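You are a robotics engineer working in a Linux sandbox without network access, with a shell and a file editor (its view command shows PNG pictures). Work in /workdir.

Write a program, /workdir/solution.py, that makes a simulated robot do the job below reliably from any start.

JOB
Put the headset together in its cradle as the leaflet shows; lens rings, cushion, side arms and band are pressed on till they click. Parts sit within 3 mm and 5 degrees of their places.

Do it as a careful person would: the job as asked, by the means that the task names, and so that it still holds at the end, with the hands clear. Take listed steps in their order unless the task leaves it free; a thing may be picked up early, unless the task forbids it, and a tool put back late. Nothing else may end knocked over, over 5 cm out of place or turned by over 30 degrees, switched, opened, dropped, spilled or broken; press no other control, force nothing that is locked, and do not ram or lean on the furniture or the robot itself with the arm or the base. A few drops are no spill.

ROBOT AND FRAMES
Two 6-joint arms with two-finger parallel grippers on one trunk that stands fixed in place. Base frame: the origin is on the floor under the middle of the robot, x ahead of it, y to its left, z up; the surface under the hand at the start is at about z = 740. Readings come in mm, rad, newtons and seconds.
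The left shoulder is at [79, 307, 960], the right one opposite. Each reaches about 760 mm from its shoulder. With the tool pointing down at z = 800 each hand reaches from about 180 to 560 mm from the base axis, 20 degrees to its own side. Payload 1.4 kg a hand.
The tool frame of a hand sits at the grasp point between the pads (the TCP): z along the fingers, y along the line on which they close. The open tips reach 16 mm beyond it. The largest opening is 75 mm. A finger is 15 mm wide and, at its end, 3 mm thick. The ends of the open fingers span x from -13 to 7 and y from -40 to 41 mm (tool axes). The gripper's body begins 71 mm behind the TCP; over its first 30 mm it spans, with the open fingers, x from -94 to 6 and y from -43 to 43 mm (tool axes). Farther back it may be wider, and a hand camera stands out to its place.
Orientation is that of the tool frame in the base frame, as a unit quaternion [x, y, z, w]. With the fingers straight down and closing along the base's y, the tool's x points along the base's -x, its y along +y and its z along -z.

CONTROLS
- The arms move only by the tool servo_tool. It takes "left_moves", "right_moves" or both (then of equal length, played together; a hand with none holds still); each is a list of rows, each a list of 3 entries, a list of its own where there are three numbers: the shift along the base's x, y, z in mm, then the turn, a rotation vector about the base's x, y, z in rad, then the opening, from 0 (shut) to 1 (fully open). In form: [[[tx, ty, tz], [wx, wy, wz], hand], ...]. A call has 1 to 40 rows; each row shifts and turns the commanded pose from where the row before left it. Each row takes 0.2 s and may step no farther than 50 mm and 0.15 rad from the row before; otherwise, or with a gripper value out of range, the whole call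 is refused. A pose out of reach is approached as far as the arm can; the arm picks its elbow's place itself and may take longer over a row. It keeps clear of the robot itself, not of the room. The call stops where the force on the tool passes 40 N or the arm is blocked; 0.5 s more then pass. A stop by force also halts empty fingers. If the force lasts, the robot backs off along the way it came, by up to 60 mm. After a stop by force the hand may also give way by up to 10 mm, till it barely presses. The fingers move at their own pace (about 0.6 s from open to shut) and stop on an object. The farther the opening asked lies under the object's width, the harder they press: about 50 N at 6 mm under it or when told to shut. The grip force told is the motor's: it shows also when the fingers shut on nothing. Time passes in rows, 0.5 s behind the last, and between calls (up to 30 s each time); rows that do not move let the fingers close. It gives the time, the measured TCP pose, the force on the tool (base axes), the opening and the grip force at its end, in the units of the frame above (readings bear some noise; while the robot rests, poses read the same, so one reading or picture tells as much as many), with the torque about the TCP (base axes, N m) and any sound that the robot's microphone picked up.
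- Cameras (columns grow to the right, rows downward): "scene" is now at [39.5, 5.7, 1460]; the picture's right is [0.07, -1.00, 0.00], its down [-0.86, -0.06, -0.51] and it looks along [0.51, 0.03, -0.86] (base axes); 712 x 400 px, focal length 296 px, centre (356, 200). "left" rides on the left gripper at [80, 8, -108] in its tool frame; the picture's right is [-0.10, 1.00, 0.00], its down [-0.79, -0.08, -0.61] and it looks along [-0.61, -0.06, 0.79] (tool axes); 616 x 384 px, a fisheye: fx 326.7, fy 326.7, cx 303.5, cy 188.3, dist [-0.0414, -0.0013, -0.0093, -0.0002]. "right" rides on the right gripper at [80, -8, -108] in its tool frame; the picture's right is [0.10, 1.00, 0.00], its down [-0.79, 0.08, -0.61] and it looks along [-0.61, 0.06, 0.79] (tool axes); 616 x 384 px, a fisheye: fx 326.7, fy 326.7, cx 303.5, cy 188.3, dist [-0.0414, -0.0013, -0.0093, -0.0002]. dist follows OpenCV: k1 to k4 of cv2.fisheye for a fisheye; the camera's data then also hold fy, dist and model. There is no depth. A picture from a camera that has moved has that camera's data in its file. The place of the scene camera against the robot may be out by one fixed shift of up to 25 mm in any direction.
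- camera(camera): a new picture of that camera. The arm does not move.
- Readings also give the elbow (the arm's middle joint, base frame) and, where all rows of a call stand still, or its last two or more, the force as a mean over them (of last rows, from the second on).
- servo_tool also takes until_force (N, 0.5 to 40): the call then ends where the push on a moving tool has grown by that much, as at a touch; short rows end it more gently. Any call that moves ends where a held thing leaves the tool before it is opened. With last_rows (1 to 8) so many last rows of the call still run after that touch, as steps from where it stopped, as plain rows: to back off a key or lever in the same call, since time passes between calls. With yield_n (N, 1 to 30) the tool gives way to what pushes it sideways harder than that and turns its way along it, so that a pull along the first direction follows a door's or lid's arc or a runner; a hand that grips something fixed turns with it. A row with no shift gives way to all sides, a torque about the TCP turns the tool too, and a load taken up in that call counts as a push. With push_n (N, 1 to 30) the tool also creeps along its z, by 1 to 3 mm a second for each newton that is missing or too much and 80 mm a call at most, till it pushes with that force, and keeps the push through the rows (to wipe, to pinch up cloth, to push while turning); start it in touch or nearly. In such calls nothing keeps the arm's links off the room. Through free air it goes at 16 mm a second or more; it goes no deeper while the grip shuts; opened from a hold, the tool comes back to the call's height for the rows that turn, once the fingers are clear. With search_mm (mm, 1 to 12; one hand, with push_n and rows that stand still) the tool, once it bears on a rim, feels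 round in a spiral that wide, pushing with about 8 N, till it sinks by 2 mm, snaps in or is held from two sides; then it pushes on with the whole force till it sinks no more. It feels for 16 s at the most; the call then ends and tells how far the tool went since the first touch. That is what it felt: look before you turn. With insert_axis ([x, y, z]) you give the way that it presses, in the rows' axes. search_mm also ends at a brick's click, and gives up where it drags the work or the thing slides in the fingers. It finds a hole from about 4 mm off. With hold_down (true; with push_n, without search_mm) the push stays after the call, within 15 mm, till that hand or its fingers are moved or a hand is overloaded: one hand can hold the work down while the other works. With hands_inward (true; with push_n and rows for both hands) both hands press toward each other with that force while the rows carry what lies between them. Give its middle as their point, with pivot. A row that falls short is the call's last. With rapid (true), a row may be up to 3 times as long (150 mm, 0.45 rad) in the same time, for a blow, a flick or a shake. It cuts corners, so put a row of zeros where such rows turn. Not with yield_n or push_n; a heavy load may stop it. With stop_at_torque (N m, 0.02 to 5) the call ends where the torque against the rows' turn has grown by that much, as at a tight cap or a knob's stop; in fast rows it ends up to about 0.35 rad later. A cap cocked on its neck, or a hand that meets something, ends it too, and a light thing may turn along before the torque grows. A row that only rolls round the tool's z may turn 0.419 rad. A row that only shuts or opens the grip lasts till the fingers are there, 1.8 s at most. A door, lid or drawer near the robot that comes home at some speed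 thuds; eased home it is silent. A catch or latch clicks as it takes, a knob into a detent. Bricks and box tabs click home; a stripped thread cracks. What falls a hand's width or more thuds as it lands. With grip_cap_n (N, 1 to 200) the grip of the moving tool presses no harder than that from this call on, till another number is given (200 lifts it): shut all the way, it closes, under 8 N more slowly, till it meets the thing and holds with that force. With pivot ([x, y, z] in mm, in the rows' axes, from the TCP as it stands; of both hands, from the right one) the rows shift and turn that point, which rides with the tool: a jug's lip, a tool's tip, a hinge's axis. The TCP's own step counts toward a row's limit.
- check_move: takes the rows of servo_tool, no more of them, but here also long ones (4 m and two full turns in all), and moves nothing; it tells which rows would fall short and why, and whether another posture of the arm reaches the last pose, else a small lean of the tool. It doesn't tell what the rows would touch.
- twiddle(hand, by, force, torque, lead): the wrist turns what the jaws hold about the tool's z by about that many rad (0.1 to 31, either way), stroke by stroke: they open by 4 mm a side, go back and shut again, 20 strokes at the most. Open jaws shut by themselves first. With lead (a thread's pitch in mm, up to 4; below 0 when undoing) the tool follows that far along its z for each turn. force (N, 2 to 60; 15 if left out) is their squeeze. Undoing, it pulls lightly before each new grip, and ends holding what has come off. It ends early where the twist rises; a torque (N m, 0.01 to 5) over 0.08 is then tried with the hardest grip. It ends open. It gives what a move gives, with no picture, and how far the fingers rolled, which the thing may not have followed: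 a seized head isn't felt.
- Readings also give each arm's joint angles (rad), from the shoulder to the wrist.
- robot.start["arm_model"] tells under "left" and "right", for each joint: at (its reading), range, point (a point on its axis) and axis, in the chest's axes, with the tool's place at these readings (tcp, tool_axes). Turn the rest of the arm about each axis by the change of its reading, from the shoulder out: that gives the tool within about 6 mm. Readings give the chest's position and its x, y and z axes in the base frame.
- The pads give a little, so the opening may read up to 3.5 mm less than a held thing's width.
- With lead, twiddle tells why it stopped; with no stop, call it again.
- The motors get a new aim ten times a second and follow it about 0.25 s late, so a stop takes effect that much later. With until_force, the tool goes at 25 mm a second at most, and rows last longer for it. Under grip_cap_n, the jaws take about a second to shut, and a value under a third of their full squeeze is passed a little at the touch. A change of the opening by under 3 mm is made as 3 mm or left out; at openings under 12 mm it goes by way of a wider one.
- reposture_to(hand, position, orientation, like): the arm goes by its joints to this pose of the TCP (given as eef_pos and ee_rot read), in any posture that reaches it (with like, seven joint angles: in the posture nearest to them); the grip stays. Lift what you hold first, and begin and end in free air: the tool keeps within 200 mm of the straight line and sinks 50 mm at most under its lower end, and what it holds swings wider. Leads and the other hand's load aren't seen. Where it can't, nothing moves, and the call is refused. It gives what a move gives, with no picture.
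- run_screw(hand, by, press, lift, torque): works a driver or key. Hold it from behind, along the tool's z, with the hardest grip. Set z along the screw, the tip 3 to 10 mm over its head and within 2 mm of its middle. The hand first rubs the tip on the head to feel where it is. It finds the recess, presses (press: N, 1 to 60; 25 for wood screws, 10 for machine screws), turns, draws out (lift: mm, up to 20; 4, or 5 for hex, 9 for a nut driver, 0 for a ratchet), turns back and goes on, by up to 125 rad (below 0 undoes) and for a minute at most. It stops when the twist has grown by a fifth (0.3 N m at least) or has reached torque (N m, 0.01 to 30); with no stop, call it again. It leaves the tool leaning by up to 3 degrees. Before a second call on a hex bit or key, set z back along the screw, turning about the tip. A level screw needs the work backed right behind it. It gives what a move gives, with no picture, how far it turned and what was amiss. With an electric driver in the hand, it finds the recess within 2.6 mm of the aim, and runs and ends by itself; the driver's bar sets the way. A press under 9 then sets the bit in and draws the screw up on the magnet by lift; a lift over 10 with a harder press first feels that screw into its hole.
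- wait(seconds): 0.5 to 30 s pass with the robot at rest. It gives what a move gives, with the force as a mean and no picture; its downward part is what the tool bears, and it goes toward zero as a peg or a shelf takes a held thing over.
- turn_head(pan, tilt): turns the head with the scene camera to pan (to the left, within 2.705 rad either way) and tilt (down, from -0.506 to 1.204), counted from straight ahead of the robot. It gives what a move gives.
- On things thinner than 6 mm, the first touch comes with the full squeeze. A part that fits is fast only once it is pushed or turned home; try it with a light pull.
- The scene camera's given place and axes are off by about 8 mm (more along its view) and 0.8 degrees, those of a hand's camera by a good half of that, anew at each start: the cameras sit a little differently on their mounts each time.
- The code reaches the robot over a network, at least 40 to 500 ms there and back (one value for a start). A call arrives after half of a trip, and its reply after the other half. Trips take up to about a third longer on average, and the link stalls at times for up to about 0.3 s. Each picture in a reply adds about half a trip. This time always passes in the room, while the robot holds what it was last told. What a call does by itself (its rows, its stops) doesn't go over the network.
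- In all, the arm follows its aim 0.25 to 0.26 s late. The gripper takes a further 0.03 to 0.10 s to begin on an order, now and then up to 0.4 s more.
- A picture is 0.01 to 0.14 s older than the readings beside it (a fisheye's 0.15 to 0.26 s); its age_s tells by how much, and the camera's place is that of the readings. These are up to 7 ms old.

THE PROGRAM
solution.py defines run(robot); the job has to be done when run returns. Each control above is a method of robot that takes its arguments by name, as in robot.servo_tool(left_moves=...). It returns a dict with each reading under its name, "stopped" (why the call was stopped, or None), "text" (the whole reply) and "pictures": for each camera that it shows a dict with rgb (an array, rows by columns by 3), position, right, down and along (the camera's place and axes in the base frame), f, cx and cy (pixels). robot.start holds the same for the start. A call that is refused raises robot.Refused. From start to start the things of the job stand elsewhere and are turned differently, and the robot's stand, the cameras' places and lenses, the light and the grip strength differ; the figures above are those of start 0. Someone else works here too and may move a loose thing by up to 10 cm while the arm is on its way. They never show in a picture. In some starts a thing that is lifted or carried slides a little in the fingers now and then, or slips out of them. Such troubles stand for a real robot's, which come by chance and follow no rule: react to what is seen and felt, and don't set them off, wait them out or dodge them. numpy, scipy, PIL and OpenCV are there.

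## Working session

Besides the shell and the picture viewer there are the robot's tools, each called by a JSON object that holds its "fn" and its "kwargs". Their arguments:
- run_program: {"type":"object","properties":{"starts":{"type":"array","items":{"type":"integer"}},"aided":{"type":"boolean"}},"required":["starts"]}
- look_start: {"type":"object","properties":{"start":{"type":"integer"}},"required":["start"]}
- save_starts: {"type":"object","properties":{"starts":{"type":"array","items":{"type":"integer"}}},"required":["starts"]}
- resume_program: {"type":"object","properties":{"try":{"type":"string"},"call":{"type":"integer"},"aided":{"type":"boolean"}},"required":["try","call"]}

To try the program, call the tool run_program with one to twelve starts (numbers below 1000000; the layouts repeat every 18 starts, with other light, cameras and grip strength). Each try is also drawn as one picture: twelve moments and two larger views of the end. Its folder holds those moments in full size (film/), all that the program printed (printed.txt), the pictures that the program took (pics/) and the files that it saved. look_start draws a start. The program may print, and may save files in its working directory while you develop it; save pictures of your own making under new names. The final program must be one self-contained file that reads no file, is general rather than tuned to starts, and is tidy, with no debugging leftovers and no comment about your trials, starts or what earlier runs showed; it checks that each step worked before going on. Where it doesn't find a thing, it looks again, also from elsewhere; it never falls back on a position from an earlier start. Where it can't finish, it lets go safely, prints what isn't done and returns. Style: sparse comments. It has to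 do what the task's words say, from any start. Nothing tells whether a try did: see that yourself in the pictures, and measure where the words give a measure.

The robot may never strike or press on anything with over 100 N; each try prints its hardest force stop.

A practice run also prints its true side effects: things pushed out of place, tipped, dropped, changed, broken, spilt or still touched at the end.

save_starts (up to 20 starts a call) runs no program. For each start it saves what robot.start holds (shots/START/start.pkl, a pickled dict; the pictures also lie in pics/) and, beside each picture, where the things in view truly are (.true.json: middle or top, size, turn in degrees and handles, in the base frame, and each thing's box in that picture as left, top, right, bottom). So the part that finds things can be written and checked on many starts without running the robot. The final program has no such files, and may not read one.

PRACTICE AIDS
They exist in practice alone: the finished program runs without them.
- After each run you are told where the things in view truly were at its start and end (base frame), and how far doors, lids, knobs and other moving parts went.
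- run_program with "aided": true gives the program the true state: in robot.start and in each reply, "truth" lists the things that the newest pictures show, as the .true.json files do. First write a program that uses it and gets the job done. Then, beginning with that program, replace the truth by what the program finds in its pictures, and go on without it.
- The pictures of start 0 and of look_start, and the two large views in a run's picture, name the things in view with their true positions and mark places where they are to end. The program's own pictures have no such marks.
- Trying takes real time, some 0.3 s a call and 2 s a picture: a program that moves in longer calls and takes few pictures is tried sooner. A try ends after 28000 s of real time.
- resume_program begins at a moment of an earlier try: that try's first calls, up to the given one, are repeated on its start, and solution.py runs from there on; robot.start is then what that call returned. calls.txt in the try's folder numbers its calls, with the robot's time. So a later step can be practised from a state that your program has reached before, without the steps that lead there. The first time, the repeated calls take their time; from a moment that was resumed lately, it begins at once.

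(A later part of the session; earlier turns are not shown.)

```bash
cd /workdir && ls && cat solution.py && wc -l src/*.py dev/runner.py && cat src/a_base.py src/b_shapes.py
```

```text
build.py
dev
pics
runs
shots
solution.py
src
start0
import sys; sys.path.insert(0,'/workdir/dev')
import runner
def run(robot): runner.main(robot)
  112 src/a_base.py
  222 src/b_shapes.py
  278 src/c_vision.py
  224 src/d_arm.py
  106 src/e_plan.py
  347 src/f_job.py
   51 dev/runner.py
 1340 total
"""Puts the headset together in its cradle: lens rings, spacer, cushion, side arms, band."""
import cv2
import numpy as np
from scipy.linalg import block_diag
from scipy.spatial.transform import Rotation

TABLE = 740.0
UP = np.array([0, 0, 1.])
DEG = np.pi / 180


class Trouble(Exception):
    pass


# ---------------------------------------------------------------- poses

def unit(v):
    return v / np.maximum(np.linalg.norm(v, axis=-1, keepdims=True), 1e-12)


def norm(v):
    return np.linalg.norm(v, axis=-1)


def shift(x, y=None, z=None):
    p = np.asarray(x, float) if y is None else np.stack(np.broadcast_arrays(x, y, z), -1)
    T = np.zeros(p.shape[:-1] + (4, 4)) + np.eye(4)
    T[..., :3, 3] = p
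    return T


def turn(axis, angle):
    i, j = {'x': (1, 2), 'y': (2, 0), 'z': (0, 1)}[axis]
    T = np.zeros(np.shape(angle) + (4, 4)) + np.eye(4)
    T[..., i, i] = T[..., j, j] = np.cos(angle)
    T[..., j, i] = np.sin(angle)
    T[..., i, j] = -np.sin(angle)
    return T


def pose(position, rotation):
    T = shift(position)
    T[..., :3, :3] = rotation.as_matrix()
    return T


def inv(T):
    return np.linalg.inv(T)


def apply(T, points):
    return points @ np.swapaxes(T[..., :3, :3], -1, -2) + (T[:3, 3] if T.ndim == 2 else T[..., None, :3, 3])


def gap(A, B):
    """The shift and the turn, in base axes, that take pose A to pose B."""
    R = B[..., :3, :3] @ np.swapaxes(A[..., :3, :3], -1, -2)
    return np.concatenate([B[..., :3, 3] - A[..., :3, 3], Rotation.from_matrix(R).as_rotvec()], -1)


def nudge(T, e):
    out = shift(T[..., :3, 3] + e[..., :3])
    out[..., :3, :3] = Rotation.from_rotvec(e[..., 3:]).as_matrix() @ T[..., :3, :3]
    return out


def spread(mm, degrees, T=np.eye(4)):
    """Covariance of a pose, from its deviations along and about the axes of T."""
    R = block_diag(T[:3, :3], T[:3, :3])
    return R * np.r_[np.broadcast_to(mm, 3), np.broadcast_to(degrees, 3) * DEG] ** 2 @ R.T


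# ---------------------------------------------------------------- kinematics

UPPER, FORE, KINK, JUT, DROP = 264.0, 252.2, 0.2402, 20.0, 73.8
TOOL = turn('y', np.pi) @ shift(44.4, 0, 166.5)
LOW = np.array([-1.7, -1.536, KINK, -1.536, -1.536, -2.059])
HIGH = np.array([1.7, 2.059, 3.05, 1.536, 1.536, 2.059])


def links(q):
    """Frames of the six joints and the tool, from the shoulder; q is signed alike for both arms."""
    frames = [turn('z', q[..., 0])]
    for reach, axis, angle in [(shift(JUT, 0, 0), 'y', q[..., 1]), (shift(0, 0, UPPER), 'y', q[..., 2] - KINK),
                               (shift(0, 0, FORE), 'y', q[..., 3] + KINK - np.pi),
                               (shift(0, 0, -DROP), 'x', q[..., 4]), (np.eye(4), 'z', q[..., 5])]:
        frames.append(frames[-1] @ reach @ turn(axis, angle))
    return frames + [frames[-1] @ TOOL]


def joints(T):
    """Inverse of links; out of reach, the elbow angle comes out under its limit."""
    W = T @ inv(TOOL)
    az = np.arctan2(W[..., 1, 3], W[..., 0, 3])
    W = turn('z', -az) @ W
    pitch = np.arctan2(W[..., 0, 2], W[..., 2, 2])
    x, z = W[..., 0, 3] + DROP * np.sin(pitch) - JUT, W[..., 2, 3] + DROP * np.cos(pitch)
    c = (x * x + z * z - UPPER ** 2 - FORE ** 2) / (2 * UPPER * FORE)
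    bend = np.arccos(np.clip(c, -1, 1))
    lift = np.arctan2(x, z) - np.arctan2(FORE * np.sin(bend), UPPER + FORE * np.cos(bend))
    return np.stack([az, lift, bend + KINK - np.maximum(c - 1, 0), np.pi + pitch - lift - bend - KINK,
                     -np.arcsin(np.clip(W[..., 1, 2], -1, 1)), np.arctan2(W[..., 1, 0], W[..., 1, 1])], -1)


def jacobian(q):
    frames = links(q)
    columns = []
    for F, k in zip(frames, (2, 1, 1, 1, 0, 2)):
        axis = F[..., :3, k]
        columns.append(np.concatenate([np.cross(axis, frames[-1][..., :3, 3] - F[..., :3, 3]), axis], -1))
    return np.stack(columns, -1)
from a_base import *
#CUT

# ---------------------------------------------------------------- shapes

# Each paint: its typical colour and the broad tone it belongs to.
TONES = ['table', 'white', 'dark', 'wood', 'orange', 'blue', 'other']
PAINTS = dict(table=((100, 160, 160), 'table'), white=((205, 208, 220), 'white'), face=((55, 55, 62), 'dark'),
              barrel=((80, 84, 98), 'dark'), lens=((35, 60, 105), 'other'), wood=((185, 155, 110), 'wood'),
              black=((28, 28, 33), 'dark'), orange=((205, 115, 45), 'orange'), blue=((30, 100, 175), 'blue'),
              foam=((85, 88, 100), 'dark'), grey=((110, 115, 125), 'other'), steel=((90, 95, 100), 'other'),
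              paper=((210, 210, 212), 'white'))
PAINT_RGB = np.array([rgb for rgb, _ in PAINTS.values()], float)
PAINT_TONE = np.array([TONES.index(tone) for _, tone in PAINTS.values()])


def loft(loops, paint, tube=False):
    """A solid through counter-clockwise loops. Several paints go to the bands in turn, then to the two caps."""
    V = np.array(loops, float)
    m, n = V.shape[:2]
    V = V.reshape(-1, 3)
    bands = m if tube else m - 1
    paints = paint.split() if ' ' in paint else [paint] * (bands + 2)
    faces = []
    for i in range(bands):
        for j in range(n):
            a, b, c, d = i * n + j, i * n + (j + 1) % n, (i + 1) % m * n + (j + 1) % n, (i + 1) % m * n + j
            faces += [(a, b, c, paints[i]), (a, c, d, paints[i])]
    if not tube:
        V = np.vstack([V, V[:n].mean(0), V[-n:].mean(0)])
        for j in range(n):
            faces += [(m * n, (j + 1) % n, j, paints[-2]),
                      (m * n + 1, (m - 1) * n + j, (m - 1) * n + (j + 1) % n, paints[-1])]
    return V, np.array([f[:3] for f in faces]), np.array([list(PAINTS).index(f[3]) for f in faces])


def level(loop, z, middle=(0, 0)):
    return np.c_[loop + middle, np.full(len(loop), z)]


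def oblong(a, b, r=0., n=3):
    corners = np.array([(1, -1), (1, 1), (-1, 1), (-1, -1)])
    if not r:
        return corners * [a, b]
    t = (np.arange(-1, 3)[:, None] + np.linspace(0, 1, n)) * np.pi / 2
    return (corners[:, None] * [a - r, b - r] + r * np.stack([np.cos(t), np.sin(t)], -1)).reshape(-1, 2)


def grow(loop, d):
    e = unit(np.roll(loop, -1, 0) - loop)
    n = np.c_[e[:, 1], -e[:, 0]]
    m = np.roll(n, 1, 0)
    return loop + d * (n + m) / (1 + (n * m).sum(1))[:, None]


def brick(a, b, z0, z1, paint, middle=(0, 0)):
    return loft([level(oblong(a, b), z, middle) for z in (z0, z1)], paint)


def lathe(profile, paint, middle=(0, 0), tube=False, n=32):
    t = np.arange(n) * 2 * np.pi / n
    return loft([level(r * np.c_[np.cos(t), np.sin(t)], z, middle) for r, z in profile], paint, tube)


def pillow(a, b, z0, z1, r, paint):
    t = np.radians([-90, -60, -30, 0, 0, 30, 60, 90])
    heights = np.repeat([z0 + r, z1 - r], 4) + r * np.sin(t)
    return loft([level(oblong(a - r + c, b - r + c, c + 0.01, 4), z) for c, z in zip(r * np.cos(t), heights)], paint)


def goggle(a, b, r, mouth, apex, depth):
    return np.vstack([oblong(a, b, r, 7), [(-mouth, -b), (-apex, -depth), (apex, -depth), (mouth, -b)]])


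RIM = goggle(81, 45, 27.9, 23, 4.75, 22.1)
FACE, LENS, PIN, SOCKET, PLUG, TONGUE = 54.0, (32.0, 10.0), 66.0, 94.1, 24.6, 94.8


def rim(profile, paint):
    return loft([level(grow(RIM, d), z) for d, z in profile], paint, True)


def eyelets(h, paint):
    return [lathe([(8, 0), (8, h), (2.9, h), (2.9, 0)], f'{paint} {paint} black {paint}', (x, 0), True, 16)
            for x in (-PIN, PIN)]


def visor_solids():
    face = goggle(80, 43.9, 26.9, 23.5, 5.5, 20.9)
    solids = [loft([level(grow(face, 2.53), 16.5), level(grow(face, 2.53), FACE), level(face, FACE + 0.05)],
                   'white white white face'), brick(114.9, 69.8, 0.3, 11.7, 'wood')]
    for s in (-1, 1):
        outer, hole, at = oblong(8, 14.05), oblong(4, 10), (s * SOCKET, 0)
        solids += [lathe([(19.5, FACE), (19.5, 61.6), (17.9, 63.2), (16, 63.2)], 'face barrel barrel face lens',
                         (s * LENS[0], LENS[1])),
                   lathe([(2.4, FACE), (2.4, 72), (1, 75)], 'steel', (s * PIN, 0), n=8),
                   loft([level(outer, 22.1, at), level(outer, 54.3, at), level(hole, 54.3, at), level(hole, 25, at)],
                        'white white steel white steel'),
                   brick(3, 11, 22.1, 51, 'white', (s * 84, 0))]
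        solids += [brick(10.4, 5.7, 11.7, 31, 'face', (s * 40, y)) for y in (-53.7, 53.7)]
    return solids


def side_arm_solids():
    body, tongue = oblong(4.4, 12.07, 2.7), oblong(2.36, 7.07)
    end = grow(body, -1.2)
    return [brick(3.5, 9, 0, PLUG, 'black'),
            loft([level(end, PLUG), level(body, PLUG + 1.5), level(body, TONGUE - 1.5), level(end, TONGUE)], 'white'),
            loft([level(tongue, TONGUE), level(tongue, 121), level(grow(tongue, -0.7), 123)], 'grey')]


def band_solids():
    t = np.linspace(0, np.pi, 25)
    arch = np.c_[94.4 * np.sign(np.cos(t)) * np.abs(np.cos(t)) ** 1.036, 32.4 + 56.3 * np.abs(np.sin(t)) ** 1.036]
    arch = np.vstack([[94.4, 27], arch, [-94.4, 27]])
    along = unit(np.gradient(arch, axis=0))
    strap = [[(x + a * dz, b, z - a * dx) for a, b in oblong(2.1, 11.2)] for (x, z), (dx, dz) in zip(arch, along)]
    return [loft(strap, 'white'), pillow(36.3, 21.3, 82.65, 108.5, 7.1, 'white'),
            pillow(39.6, 23.45, 69.3, 81.9, 4.35, 'foam')] + \
        [brick(6.6, 11.06, 0, 30, 'white', (x, 0)) for x in (-94.4, 94.4)]


def moved(solid, T):
    V, F, paints = solid
    return apply(T, V), F if np.linalg.det(T) > 0 else F[:, ::-1], paints


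# Sections of a finger: z, back edge, inner face, outer face.
FINGER = np.array([(-62.5, -87, 14.4, 24.1), (-49.2, -64.6, 3.8, 23.5), (-11.3, -27.8, 0.65, 7.6), (15.3, -5.6, 0, 2.8)])
MIRROR = np.diag([1., -1, 1, 1])


def hand_solids(width, sign):
    finger = loft([[(6.6, inner, z), (6.6, outer, z), (back, inner + 2.5, z), (back, inner, z)]
                   for z, back, inner, outer in FINGER], 'face')
    finger = moved(finger, shift(0, width / 2, 0))
    return [finger, moved(finger, MIRROR), brick(9, 30, -72, -63, 'face', (-1.4, sign * (width / 2 - 5))),
            brick(45, 45, -150, -66, 'face', (-48, 0))]


class Mesh:
    """Triangles, with points spaced along all edges that can show in a picture."""

    def __init__(self, solids, step=2.5):
        offsets = np.cumsum([0] + [len(V) for V, _, _ in solids])
        self.V = np.vstack([V for V, _, _ in solids])
        self.F = np.vstack([F + k for (_, F, _), k in zip(solids, offsets)])
        self.paint = np.concatenate([paints for _, _, paints in solids])
        self.first = np.cumsum([0] + [len(F) for _, F, _ in solids])
        corners = self.V[self.F]
        self.N = unit(np.cross(corners[:, 1] - corners[:, 0], corners[:, 2] - corners[:, 0]))
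        side = {(a, b): i for i, f in enumerate(self.F.tolist()) for a, b in zip(f, f[1:] + f[:1])}
        a, b, i, j = np.array([(a, b, i, side[b, a]) for (a, b), i in side.items() if a < b]).T
        bend, seam = (self.N[i] * self.N[j]).sum(1), self.paint[i] != self.paint[j]
        count = np.maximum(1, np.rint(norm(self.V[a] - self.V[b]) / step)).astype(int) * ((bend < 0.9995) | seam)
        t = np.concatenate([(np.arange(n) + 0.5) / n for n in count if n])[:, None]
        a, b, self.left, self.right, self.sharp = (np.repeat(x, count) for x in (a, b, i, j, (bend < 0.5) | seam))
        self.P, self.D = self.V[a] * (1 - t) + self.V[b] * t, unit(self.V[b] - self.V[a])
        self.middle = (self.V.min(0) + self.V.max(0)) / 2


def box(a, b, z0, z1, r=0., middle=(0, 0), T=np.eye(4)):
    return T @ shift(*middle, (z0 + z1) / 2), (a, b, (z1 - z0) / 2, r)


class Kind:
    """A sort of thing: its look, the boxes that hold it, its chief tone and in how many turns it looks the same."""

    def __init__(self, name, solids, boxes, tone, turns, step=2.5):
        self.name, self.solids, self.boxes, self.tone, self.turns = name, solids, boxes, tone, turns
        self.mesh = Mesh(solids, step)
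        self.alike = turn('z', np.arange(turns) * 2 * np.pi / turns)


LEAN = shift(0, -96.5, 0) @ turn('x', -0.49)
VISOR = Kind('visor', visor_solids(),
             [box(115, 70, 0, 12), box(83, 47, 0, FACE, 29), box(102, 14, 0, FACE), box(51, 60, 0, 31)] +
             [box(2.5, 2.5, FACE, 75, 2.5, (x, 0)) for x in (-PIN, PIN)], 'wood', 1)
RING = Kind('lens ring', [lathe([(23.4, 0), (23.4, 14.2), (20, 14.2), (20, 0)], 'blue blue lens blue', tube=True, n=40)],
            [box(23.5, 23.5, 0, 15, 23.5)], 'blue', 24)
SPACER = Kind('spacer', [rim([(0, 0), (0, 11.8), (-7.1, 11.8), (-7.1, 0)], 'orange')] + eyelets(11.2, 'orange'),
              [box(81, 45, 0, 12, 28)], 'orange', 1)
CUSHION = Kind('cushion', [rim([(0.1, 0), (0.1, 7.7), (-7.3, 7.7), (-7.3, 0)], 'black'),
                           rim([(0.1, 7.7), (0.6, 10), (0.6, 23.7), (-3.95, 27.8), (-4.15, 27.8), (-8.7, 23.7),
                                (-8.7, 10), (-7.3, 7.7)], 'foam')] + eyelets(7.3, 'black'),
               [box(82, 46, 0, 28, 28)], 'dark', 1)
SIDE_ARM = Kind('side arm', side_arm_solids(), [box(4.5, 12, 0, 123)], 'white', 2)
BAND = Kind('band', band_solids(),
            [box(40, 24, 69, 109), box(68, 11, 68, 88)] + [box(17, 11, 0, 73, 0, (x, 0)) for x in (-84, 84)], 'white', 2)
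BLOCK = Kind('slotted block', [brick(45, 30, 0, 24, 'wood')], [box(45, 30, 0, 24)], 'wood', 2)
SLOTS = [shift(x, 0, 6) for x in (-22.5, 22.5)]
FULL_BLOCK = Kind('slotted block', BLOCK.solids + [moved(s, T) for T in SLOTS for s in SIDE_ARM.solids], [], 'wood', 2)
REST = Kind('band rest', [brick(108, 30, 0, 8, 'wood')], [box(108, 30, 0, 22)], 'wood', 2, 5)
LEAFLET = Kind('leaflet', [moved(brick(210, 1, 0, 300, 'paper'), LEAN)],
               [box(215, 20, -10, 305, 0, (0, 15), LEAN), box(215, 80, 0, 20, 0, (0, 15))], 'white', 1, 8)


class Body:
    """Something with a pose, which may ride on another body."""

    def __init__(self, kind, local, parent=None):
        self.kind, self.mesh, self.local, self.parent = kind, kind and kind.mesh, local, parent

    @property
    def pose(self):
        return self.local if self.parent is None else self.parent.pose @ self.local

    @pose.setter
    def pose(self, T):
        self.local = T if self.parent is None else inv(self.parent.pose) @ T

    @property
    def middle(self):
        return apply(self.pose, self.mesh.middle)

    def ride(self, parent):
        T = self.pose
        self.parent = parent
        self.pose = T

    def chain(self):
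        return [self] + (self.parent.chain() if self.parent else [])
```

```bash
cd /workdir && cat src/c_vision.py
```

```text
from b_shapes import *
#CUT

# ---------------------------------------------------------------- vision

# Mean and deviation of each tone in log red/green, log blue/green and log brightness against the table.
TONE_MEAN = np.array([(-0.44, 0, -0.1), (-0.06, -0.01, 0.15), (-0.09, 0.06, -0.95), (0.11, -0.29, -0.05),
                      (0.42, -0.58, -0.05), (-0.72, 0.37, -0.15)], np.float32)
TONE_SD = np.array([(0.08, 0.04, 0.25), (0.06, 0.04, 0.22), (0.06, 0.045, 0.4), (0.055, 0.05, 0.3),
                    (0.13, 0.17, 0.35), (0.2, 0.1, 0.35)], np.float32)


class Picture:
    def __init__(self, data, eye):
        self.eye, self.f, self.k = eye, data['f'], data.get('dist')
        self.c = np.array([data['cx'], data['cy']])
        self.size = np.array(data['rgb'].shape[1::-1])
        self.image = cv2.GaussianBlur(data['rgb'].astype(np.float32), (0, 0), 0.7)
        self.tone_maps = None

    def radius(self, t):
        k, s = self.k, t * t
        return t * (1 + s * (k[0] + s * (k[1] + s * (k[2] + s * k[3]))))

    def project(self, points):
        P = apply(inv(self.eye.pose), points)
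        if self.k is None:
            return self.c + self.f * P[..., :2] / np.maximum(P[..., 2:], 1e-3)
        r = np.maximum(norm(P[..., :2]), 1e-9)[..., None]
        return self.c + self.f * self.radius(np.minimum(np.arctan2(r, P[..., 2:]), 1.35)) * P[..., :2] / r

    def slopes(self, points):
        """Where points show, and how that changes as they move along x, y and z."""
        uv = self.project(points)
        return uv, np.stack([self.project(points + 0.1 * e) - uv for e in np.eye(3)], -1) * 10

    def rays(self, uv):
        m = (uv - self.c) / self.f
        r = np.maximum(norm(m), 1e-9)[..., None]
        angles = np.linspace(0, 1.35, 400)
        t = np.arctan(r) if self.k is None else np.interp(r, self.radius(angles), angles)
        return np.concatenate([np.sin(t) * m / r, np.cos(t)], -1) @ self.eye.pose[:3, :3].T

    def inside(self, uv, border=4):
        return (uv > border).all(-1) & (uv < self.size - 1 - border).all(-1)

    def pixel(self, uv):
        uv = np.clip(np.rint(uv).astype(int), 0, self.size - 1)
        return uv[..., 1], uv[..., 0]

    def features(self):
        log = np.log(self.image + 12)
        x = np.stack([log[..., 0] - log[..., 1], log[..., 2] - log[..., 1], log.max(-1)], -1)
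        teal = (x[..., 0] < -0.2) & (np.abs(x[..., 1]) < 0.15)
        x[..., 1:] -= np.median(x[teal], 0)[1:] if teal.mean() > 0.03 else (0, 5.1)
        return x

    def tones(self):
        """For each tone, how well each pixel agrees with it; nil at the picture's border."""
        if self.tone_maps is None:
            z = (self.features()[None] - TONE_MEAN[:, None, None]) / TONE_SD[:, None, None]
            self.tone_maps = 1 / (1 + ((z * z).sum(-1) / 8) ** 3)
            self.tone_maps[:, [0, -1]] = self.tone_maps[:, :, [0, -1]] = 0
        return self.tone_maps


def cast(origin, rays, bodies):
    """For each ray: the distance to the first body that it meets, that body's index, and the face."""
    depth, owner, face = np.full(len(rays), np.inf), np.full(len(rays), -1), np.zeros(len(rays), int)
    rays = rays.astype(np.float32)
    for k, body in enumerate(bodies):
        mesh = body.mesh
        corners = (apply(body.pose, mesh.V) - origin)[mesh.F]
        planes = np.cross(np.roll(corners, -1, 1), np.roll(corners, -2, 1))
        det = (corners[:, 0] * planes[:, 0]).sum(1)
        planes, towards = planes.astype(np.float32), unit(corners)
        for a, b in zip(mesh.first, mesh.first[1:]):
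            axis = unit(towards[a:b].sum((0, 1)))
            cone = (towards[a:b] @ axis).min()
            near = np.flatnonzero(rays @ axis >= (cone - 1e-5 if cone > 0 else -1))
            if len(near):
                front = a + np.flatnonzero(det[a:b] < 0)
                u, v, w = (rays[near] @ planes[front, i].T for i in range(3))
                r, c = np.nonzero((u <= 0) & (v <= 0) & (w <= 0))
                d = det[front[c]] / np.minimum(u[r, c] + v[r, c] + w[r, c], -1e-9)
                order = np.argsort(-d)
                order = order[d[order] < depth[near[r[order]]]]
                hit = near[r[order]]
                depth[hit], owner[hit], face[hit] = d[order], k, front[c[order]]
    return depth, owner, face


class Outline:
    """Points on the edges of a body that a picture should show, each with the change of colour across it."""

    def __init__(self, picture, body, scene):
        self.picture, self.body = picture, body
        mesh, T, origin = body.mesh, body.pose, picture.eye.pose[:3, 3]
        sight = apply(inv(T), origin) - mesh.P
        left, right = ((mesh.N[side] * sight).sum(1) > 0 for side in (mesh.left, mesh.right))
        index = np.flatnonzero((left != right) | (left & mesh.sharp))
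        P = apply(T, mesh.P[index])
        uv = picture.project(P)
        along, distance = picture.project(P + mesh.D[index] @ T[:3, :3].T) - uv, norm(P - origin)
        keep = picture.inside(uv) & (norm(along) * distance > 0.3 * picture.f)
        keep &= (P - origin) @ picture.eye.pose[:3, 2] > np.maximum(20, 0.6 * distance * (picture.k is not None))
        index, uv, distance, along = index[keep], uv[keep], distance[keep], unit(along[keep])
        across = np.c_[-along[:, 1], along[:, 0]]
        rays = picture.rays(uv + np.array([-0.3, 0.3, -1.6, 1.6])[:, None, None] * across)
        depth, owner, face = (x.reshape(4, -1) for x in cast(origin, rays.reshape(-1, 3), scene))
        colour = np.zeros(depth.shape + (3,)) + PAINT_RGB[0]
        for k in np.unique(owner[owner >= 0]):
            other, faces = scene[k], face[owner == k]
            light = 0.75 + 0.25 * other.mesh.N[faces] @ other.pose[2, :3]
            colour[owner == k] = PAINT_RGB[other.mesh.paint[faces]] * light[:, None]
        step = colour[1] - colour[0]
        seen = (depth[:2].max(0) > distance - 0.6) & (depth[:2].min(0) > distance * (1 - 4 / picture.f) - 1.5)
        seen &= (owner[:2] == scene.index(body)).any(0) & (norm(step) > 14)
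        seen &= norm(colour[3] - colour[2] - step) < 0.5 * norm(step)
        self.points, self.across, self.step = mesh.P[index[seen]], across[seen], step[seen]
        self.open = (owner[:2] < 0).any(0)[seen]
        self.density = np.minimum(1, picture.f / distance[seen])

    def only(self, keep):
        for name in ('points', 'across', 'step', 'open', 'density'):
            setattr(self, name, getattr(self, name)[keep])
        return self

    def measure(self, uv, reach):
        """How far across each point the picture's edge lies, and how clear it is."""
        t = np.arange(-reach - 1, reach + 1.01, 0.5)
        along = np.c_[self.across[:, 1], -self.across[:, 0]]
        lines = [(uv[:, None] + t[:, None] * self.across[:, None] + k * along[:, None]).astype(np.float32)
                 for k in (-1, 0, 1)]
        profile = sum(cv2.remap(self.picture.image, line, None, cv2.INTER_CUBIC, borderMode=cv2.BORDER_REPLICATE)
                      for line in lines) / 3
        change, t = profile[:, 2:] - profile[:, :-2], t[1:-1]
        g = np.einsum('ntc,nc->nt', change, unit(self.step))
        g = np.where(self.open[:, None], np.maximum(g, 0.5 * norm(change)), g)
        peak = (g[:, 1:-1] >= g[:, :-2]) & (g[:, 1:-1] > g[:, 2:])
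        merit = peak * np.minimum(g[:, 1:-1], 0.3 * norm(self.step)[:, None]) * np.exp(-(t[1:-1] / reach) ** 2)
        j = merit.argmax(1) + 1
        a, b, c = (g[np.arange(len(j)), j + k] for k in (-1, 0, 1))
        offset = t[j] + 0.25 * (a - c) / np.minimum(a - 2 * b + c, -1e-6)
        return np.clip(offset, -reach, reach), np.clip((b - 2) / 10, 0, 1) * (merit.max(1) > 0)

    def levers(self, bodies):
        """Where the points show, and how they move across their edges with the pose of each of these bodies."""
        P = apply(self.body.pose, self.points)
        uv, slopes = self.picture.slopes(P)
        a = np.einsum('ni,nij->nj', self.across, slopes)
        seen, seeing = self.body.chain(), self.picture.eye.chain()
        return uv, np.hstack([((b in seen) - (b in seeing)) * np.c_[a, np.cross(P - b.pose[:3, 3], a)] for b in bodies])


def support(outlines):
    """The share of the edge points that the pictures bear out, and their number."""
    found = []
    for o in outlines:
        if len(o.points):
            offset, weight = o.measure(o.picture.project(apply(o.body.pose, o.points)), 2)
            found += list((np.abs(offset) < 1) * np.minimum(1, 2 * weight))
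    return (np.mean(found) if found else 0.), len(found)


def jiggle(outlines, body, covariance, start):
    """Tries poses of one body all over its range of doubt, and keeps the one whose edges match best."""
    outlines = [o for o in outlines if len(o.points)]
    rng, root, best = np.random.default_rng(0), np.linalg.cholesky(covariance), np.zeros(6)
    for blur, scale in ((4, 1.3), (2.5, 0.5), (1.5, 0.2)):
        tries = np.vstack([best, best + scale * rng.normal(size=(900, 6))])
        body.pose = start
        moves = nudge(start, tries @ root.T) @ inv(start)
        merit = -0.002 * (tries ** 2).sum(1)
        for o in outlines:
            k = slice(None, None, len(o.points) // 150 + 1)
            P = apply(o.body.pose, o.points[k])
            pixel = o.picture.pixel(o.picture.project(apply(moves if body in o.body.chain() else inv(moves), P)))
            image = cv2.GaussianBlur(o.picture.image, (0, 0), blur)
            change = sum(np.gradient(image, axis=1 - i)[pixel] * o.across[k, i, None] for i in (0, 1))
            match = (change * o.step[k]).sum(-1) / norm(o.step[k]) ** 2 * 2.5 * blur
            merit += np.clip(match, -0.5, 0.7).mean(1) * len(o.points) / sum(len(x.points) for x in outlines)
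        best = tries[merit.argmax()]
    body.pose = nudge(start, root @ best)


class Fit:
    """Moves the bodies in doubt (body: covariance) till the outlines lie on the edges in the pictures."""

    def __init__(self, doubt):
        self.bodies = sorted(doubt, key=lambda b: len(b.chain()))
        self.prior = [Body(None, b.local, b.parent) for b in self.bodies]
        self.belief = block_diag(*[inv(doubt[b]) for b in self.bodies])
        self.evidence, self.pull = 0 * self.belief, np.zeros(len(self.belief))

    def refine(self, outlines, reaches):
        for reach in reaches:
            self.evidence, self.pull = 0 * self.belief, 0 * self.pull
            for o in outlines:
                if len(o.points):
                    uv, J = o.levers(self.bodies)
                    offset, weight = o.measure(uv, reach)
                    weight = weight * o.density / (1 + (offset / (0.3 * reach)) ** 2) / (0.4 * reach) ** 2
                    self.evidence += J.T @ (J * weight[:, None])
                    self.pull += J.T @ (weight * offset)
            off = np.concatenate([gap(p.pose, b.pose) for p, b in zip(self.prior, self.bodies)])
            step = np.linalg.solve(self.evidence + self.belief, self.pull - self.belief @ off)
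            for b, e in zip(self.bodies, step.reshape(-1, 6)):
                b.pose = nudge(b.pose, e)

    def lesson(self, body):
        """What the pictures alone say about one body: their weight, and their pull away from its present pose."""
        i = self.bodies.index(body)
        k = slice(6 * i, 6 * i + 6)
        weight = inv(inv(self.evidence + self.belief)[k, k]) - self.belief[k, k]
        return weight, self.belief[k, k] @ gap(self.prior[i].pose, body.pose)


def pattern(body, origin, number):
    """Points on a body and round it, as seen from a place, with their tones and weights."""
    ahead = unit(body.middle - origin)
    side = unit(np.cross(ahead, [1, 0.1, 0]))
    axes = np.array([side, np.cross(ahead, side), ahead])
    V = (apply(body.pose, body.mesh.V) - origin) @ axes.T
    flat = V[:, :2] / V[:, 2:]
    pitch = np.sqrt(np.ptp(flat, axis=0).prod() / number)
    grid = np.meshgrid(*[np.arange(x.min() - 1.5 * pitch, x.max() + 2 * pitch, pitch) for x in flat.T], [1.])
    rays = unit(np.stack(grid, -1).reshape(-1, 3) @ axes)
    depth, owner, face = cast(origin, rays, [body])
    hit = owner == 0
    total, count = (cv2.blur(np.where(hit, x, 0.).reshape(grid[0].shape), (3, 3)).ravel() for x in (depth, 1))
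    tone = np.where(hit, PAINT_TONE[body.mesh.paint[face]], 0)
    use = (count > 0.01) & (tone != TONES.index('other'))
    tone = tone[use]
    weight = (tone > 0) / np.sqrt(np.bincount(tone)[tone])
    weight = 0.65 * weight / weight.sum() + 0.35 * (tone == 0) / (tone == 0).sum()
    return origin + rays[use] * np.where(hit[use], depth[use], total[use] / count[use])[:, None], tone, weight


def scan(picture, kind, lie, spots):
    """Matches the tones of a thing lying near any of these spots on the table; gives (merit, pose), best first."""
    maps = picture.tones().copy()
    own = TONES.index(kind.tone)
    maps[0] = (1 + maps[0] - maps[own]) / 2

    def match(P, tone, weight, shifts):
        uv, slopes = picture.slopes(P)
        v, u = picture.pixel(uv[..., None, :] + shifts @ np.swapaxes(slopes, -1, -2))
        return weight @ maps[tone[:, None], v, u]

    def square(half, step):
        return np.stack(np.meshgrid(*[np.arange(-half, half + 1, step)] * 2, [0.]), -1).reshape(-1, 3)

    yaws = np.arange(-135, -44, 10) if kind is LEAFLET else np.arange(0, 360 / (kind.turns if lie[2, 2] > 0.9 else 1), 15)
    turns = turn('z', yaws * DEG)
    P, tone, weight = pattern(Body(kind, lie), 3000 * UP, 100)
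    rough, wide, near = [], square(28, 8), square(10, 2.5)
    for spot in spots:
        place = shift(*spot, TABLE)
        points, chief = apply(place @ turns, P), tone == own
        if match(points[::3, chief], tone[chief], np.ones(chief.sum()) / chief.sum(), wide[::3]).max() > 0.2:
            merit = match(points, tone, weight, wide)
            rough += [(m.max(), shift(wide[m.argmax()]) @ place @ T @ lie) for m, T in zip(merit, turns)]
    fine = []
    for _, T in distinct(rough, 20, 0.4)[:12]:
        for a in (-7, 0, 7) if len(turns) > 1 else (0,):
            body = Body(kind, nudge(T, np.r_[0, 0, 0, 0, 0, a * DEG]))
            merit = match(*pattern(body, picture.eye.pose[:3, 3], 500), near)
            fine.append((merit.max(), shift(near[merit.argmax()]) @ body.pose))
    return distinct(fine, 20, 0.4)


def distinct(found, mm, angle):
    kept = []
    for merit, T in sorted(found, key=lambda x: -x[0])[:200]:
        if all(norm(T[:3, 3] - K[:3, 3]) > mm or norm(gap(T, K)[3:]) > angle for _, K in kept):
            kept.append((merit, T))
    return kept
```

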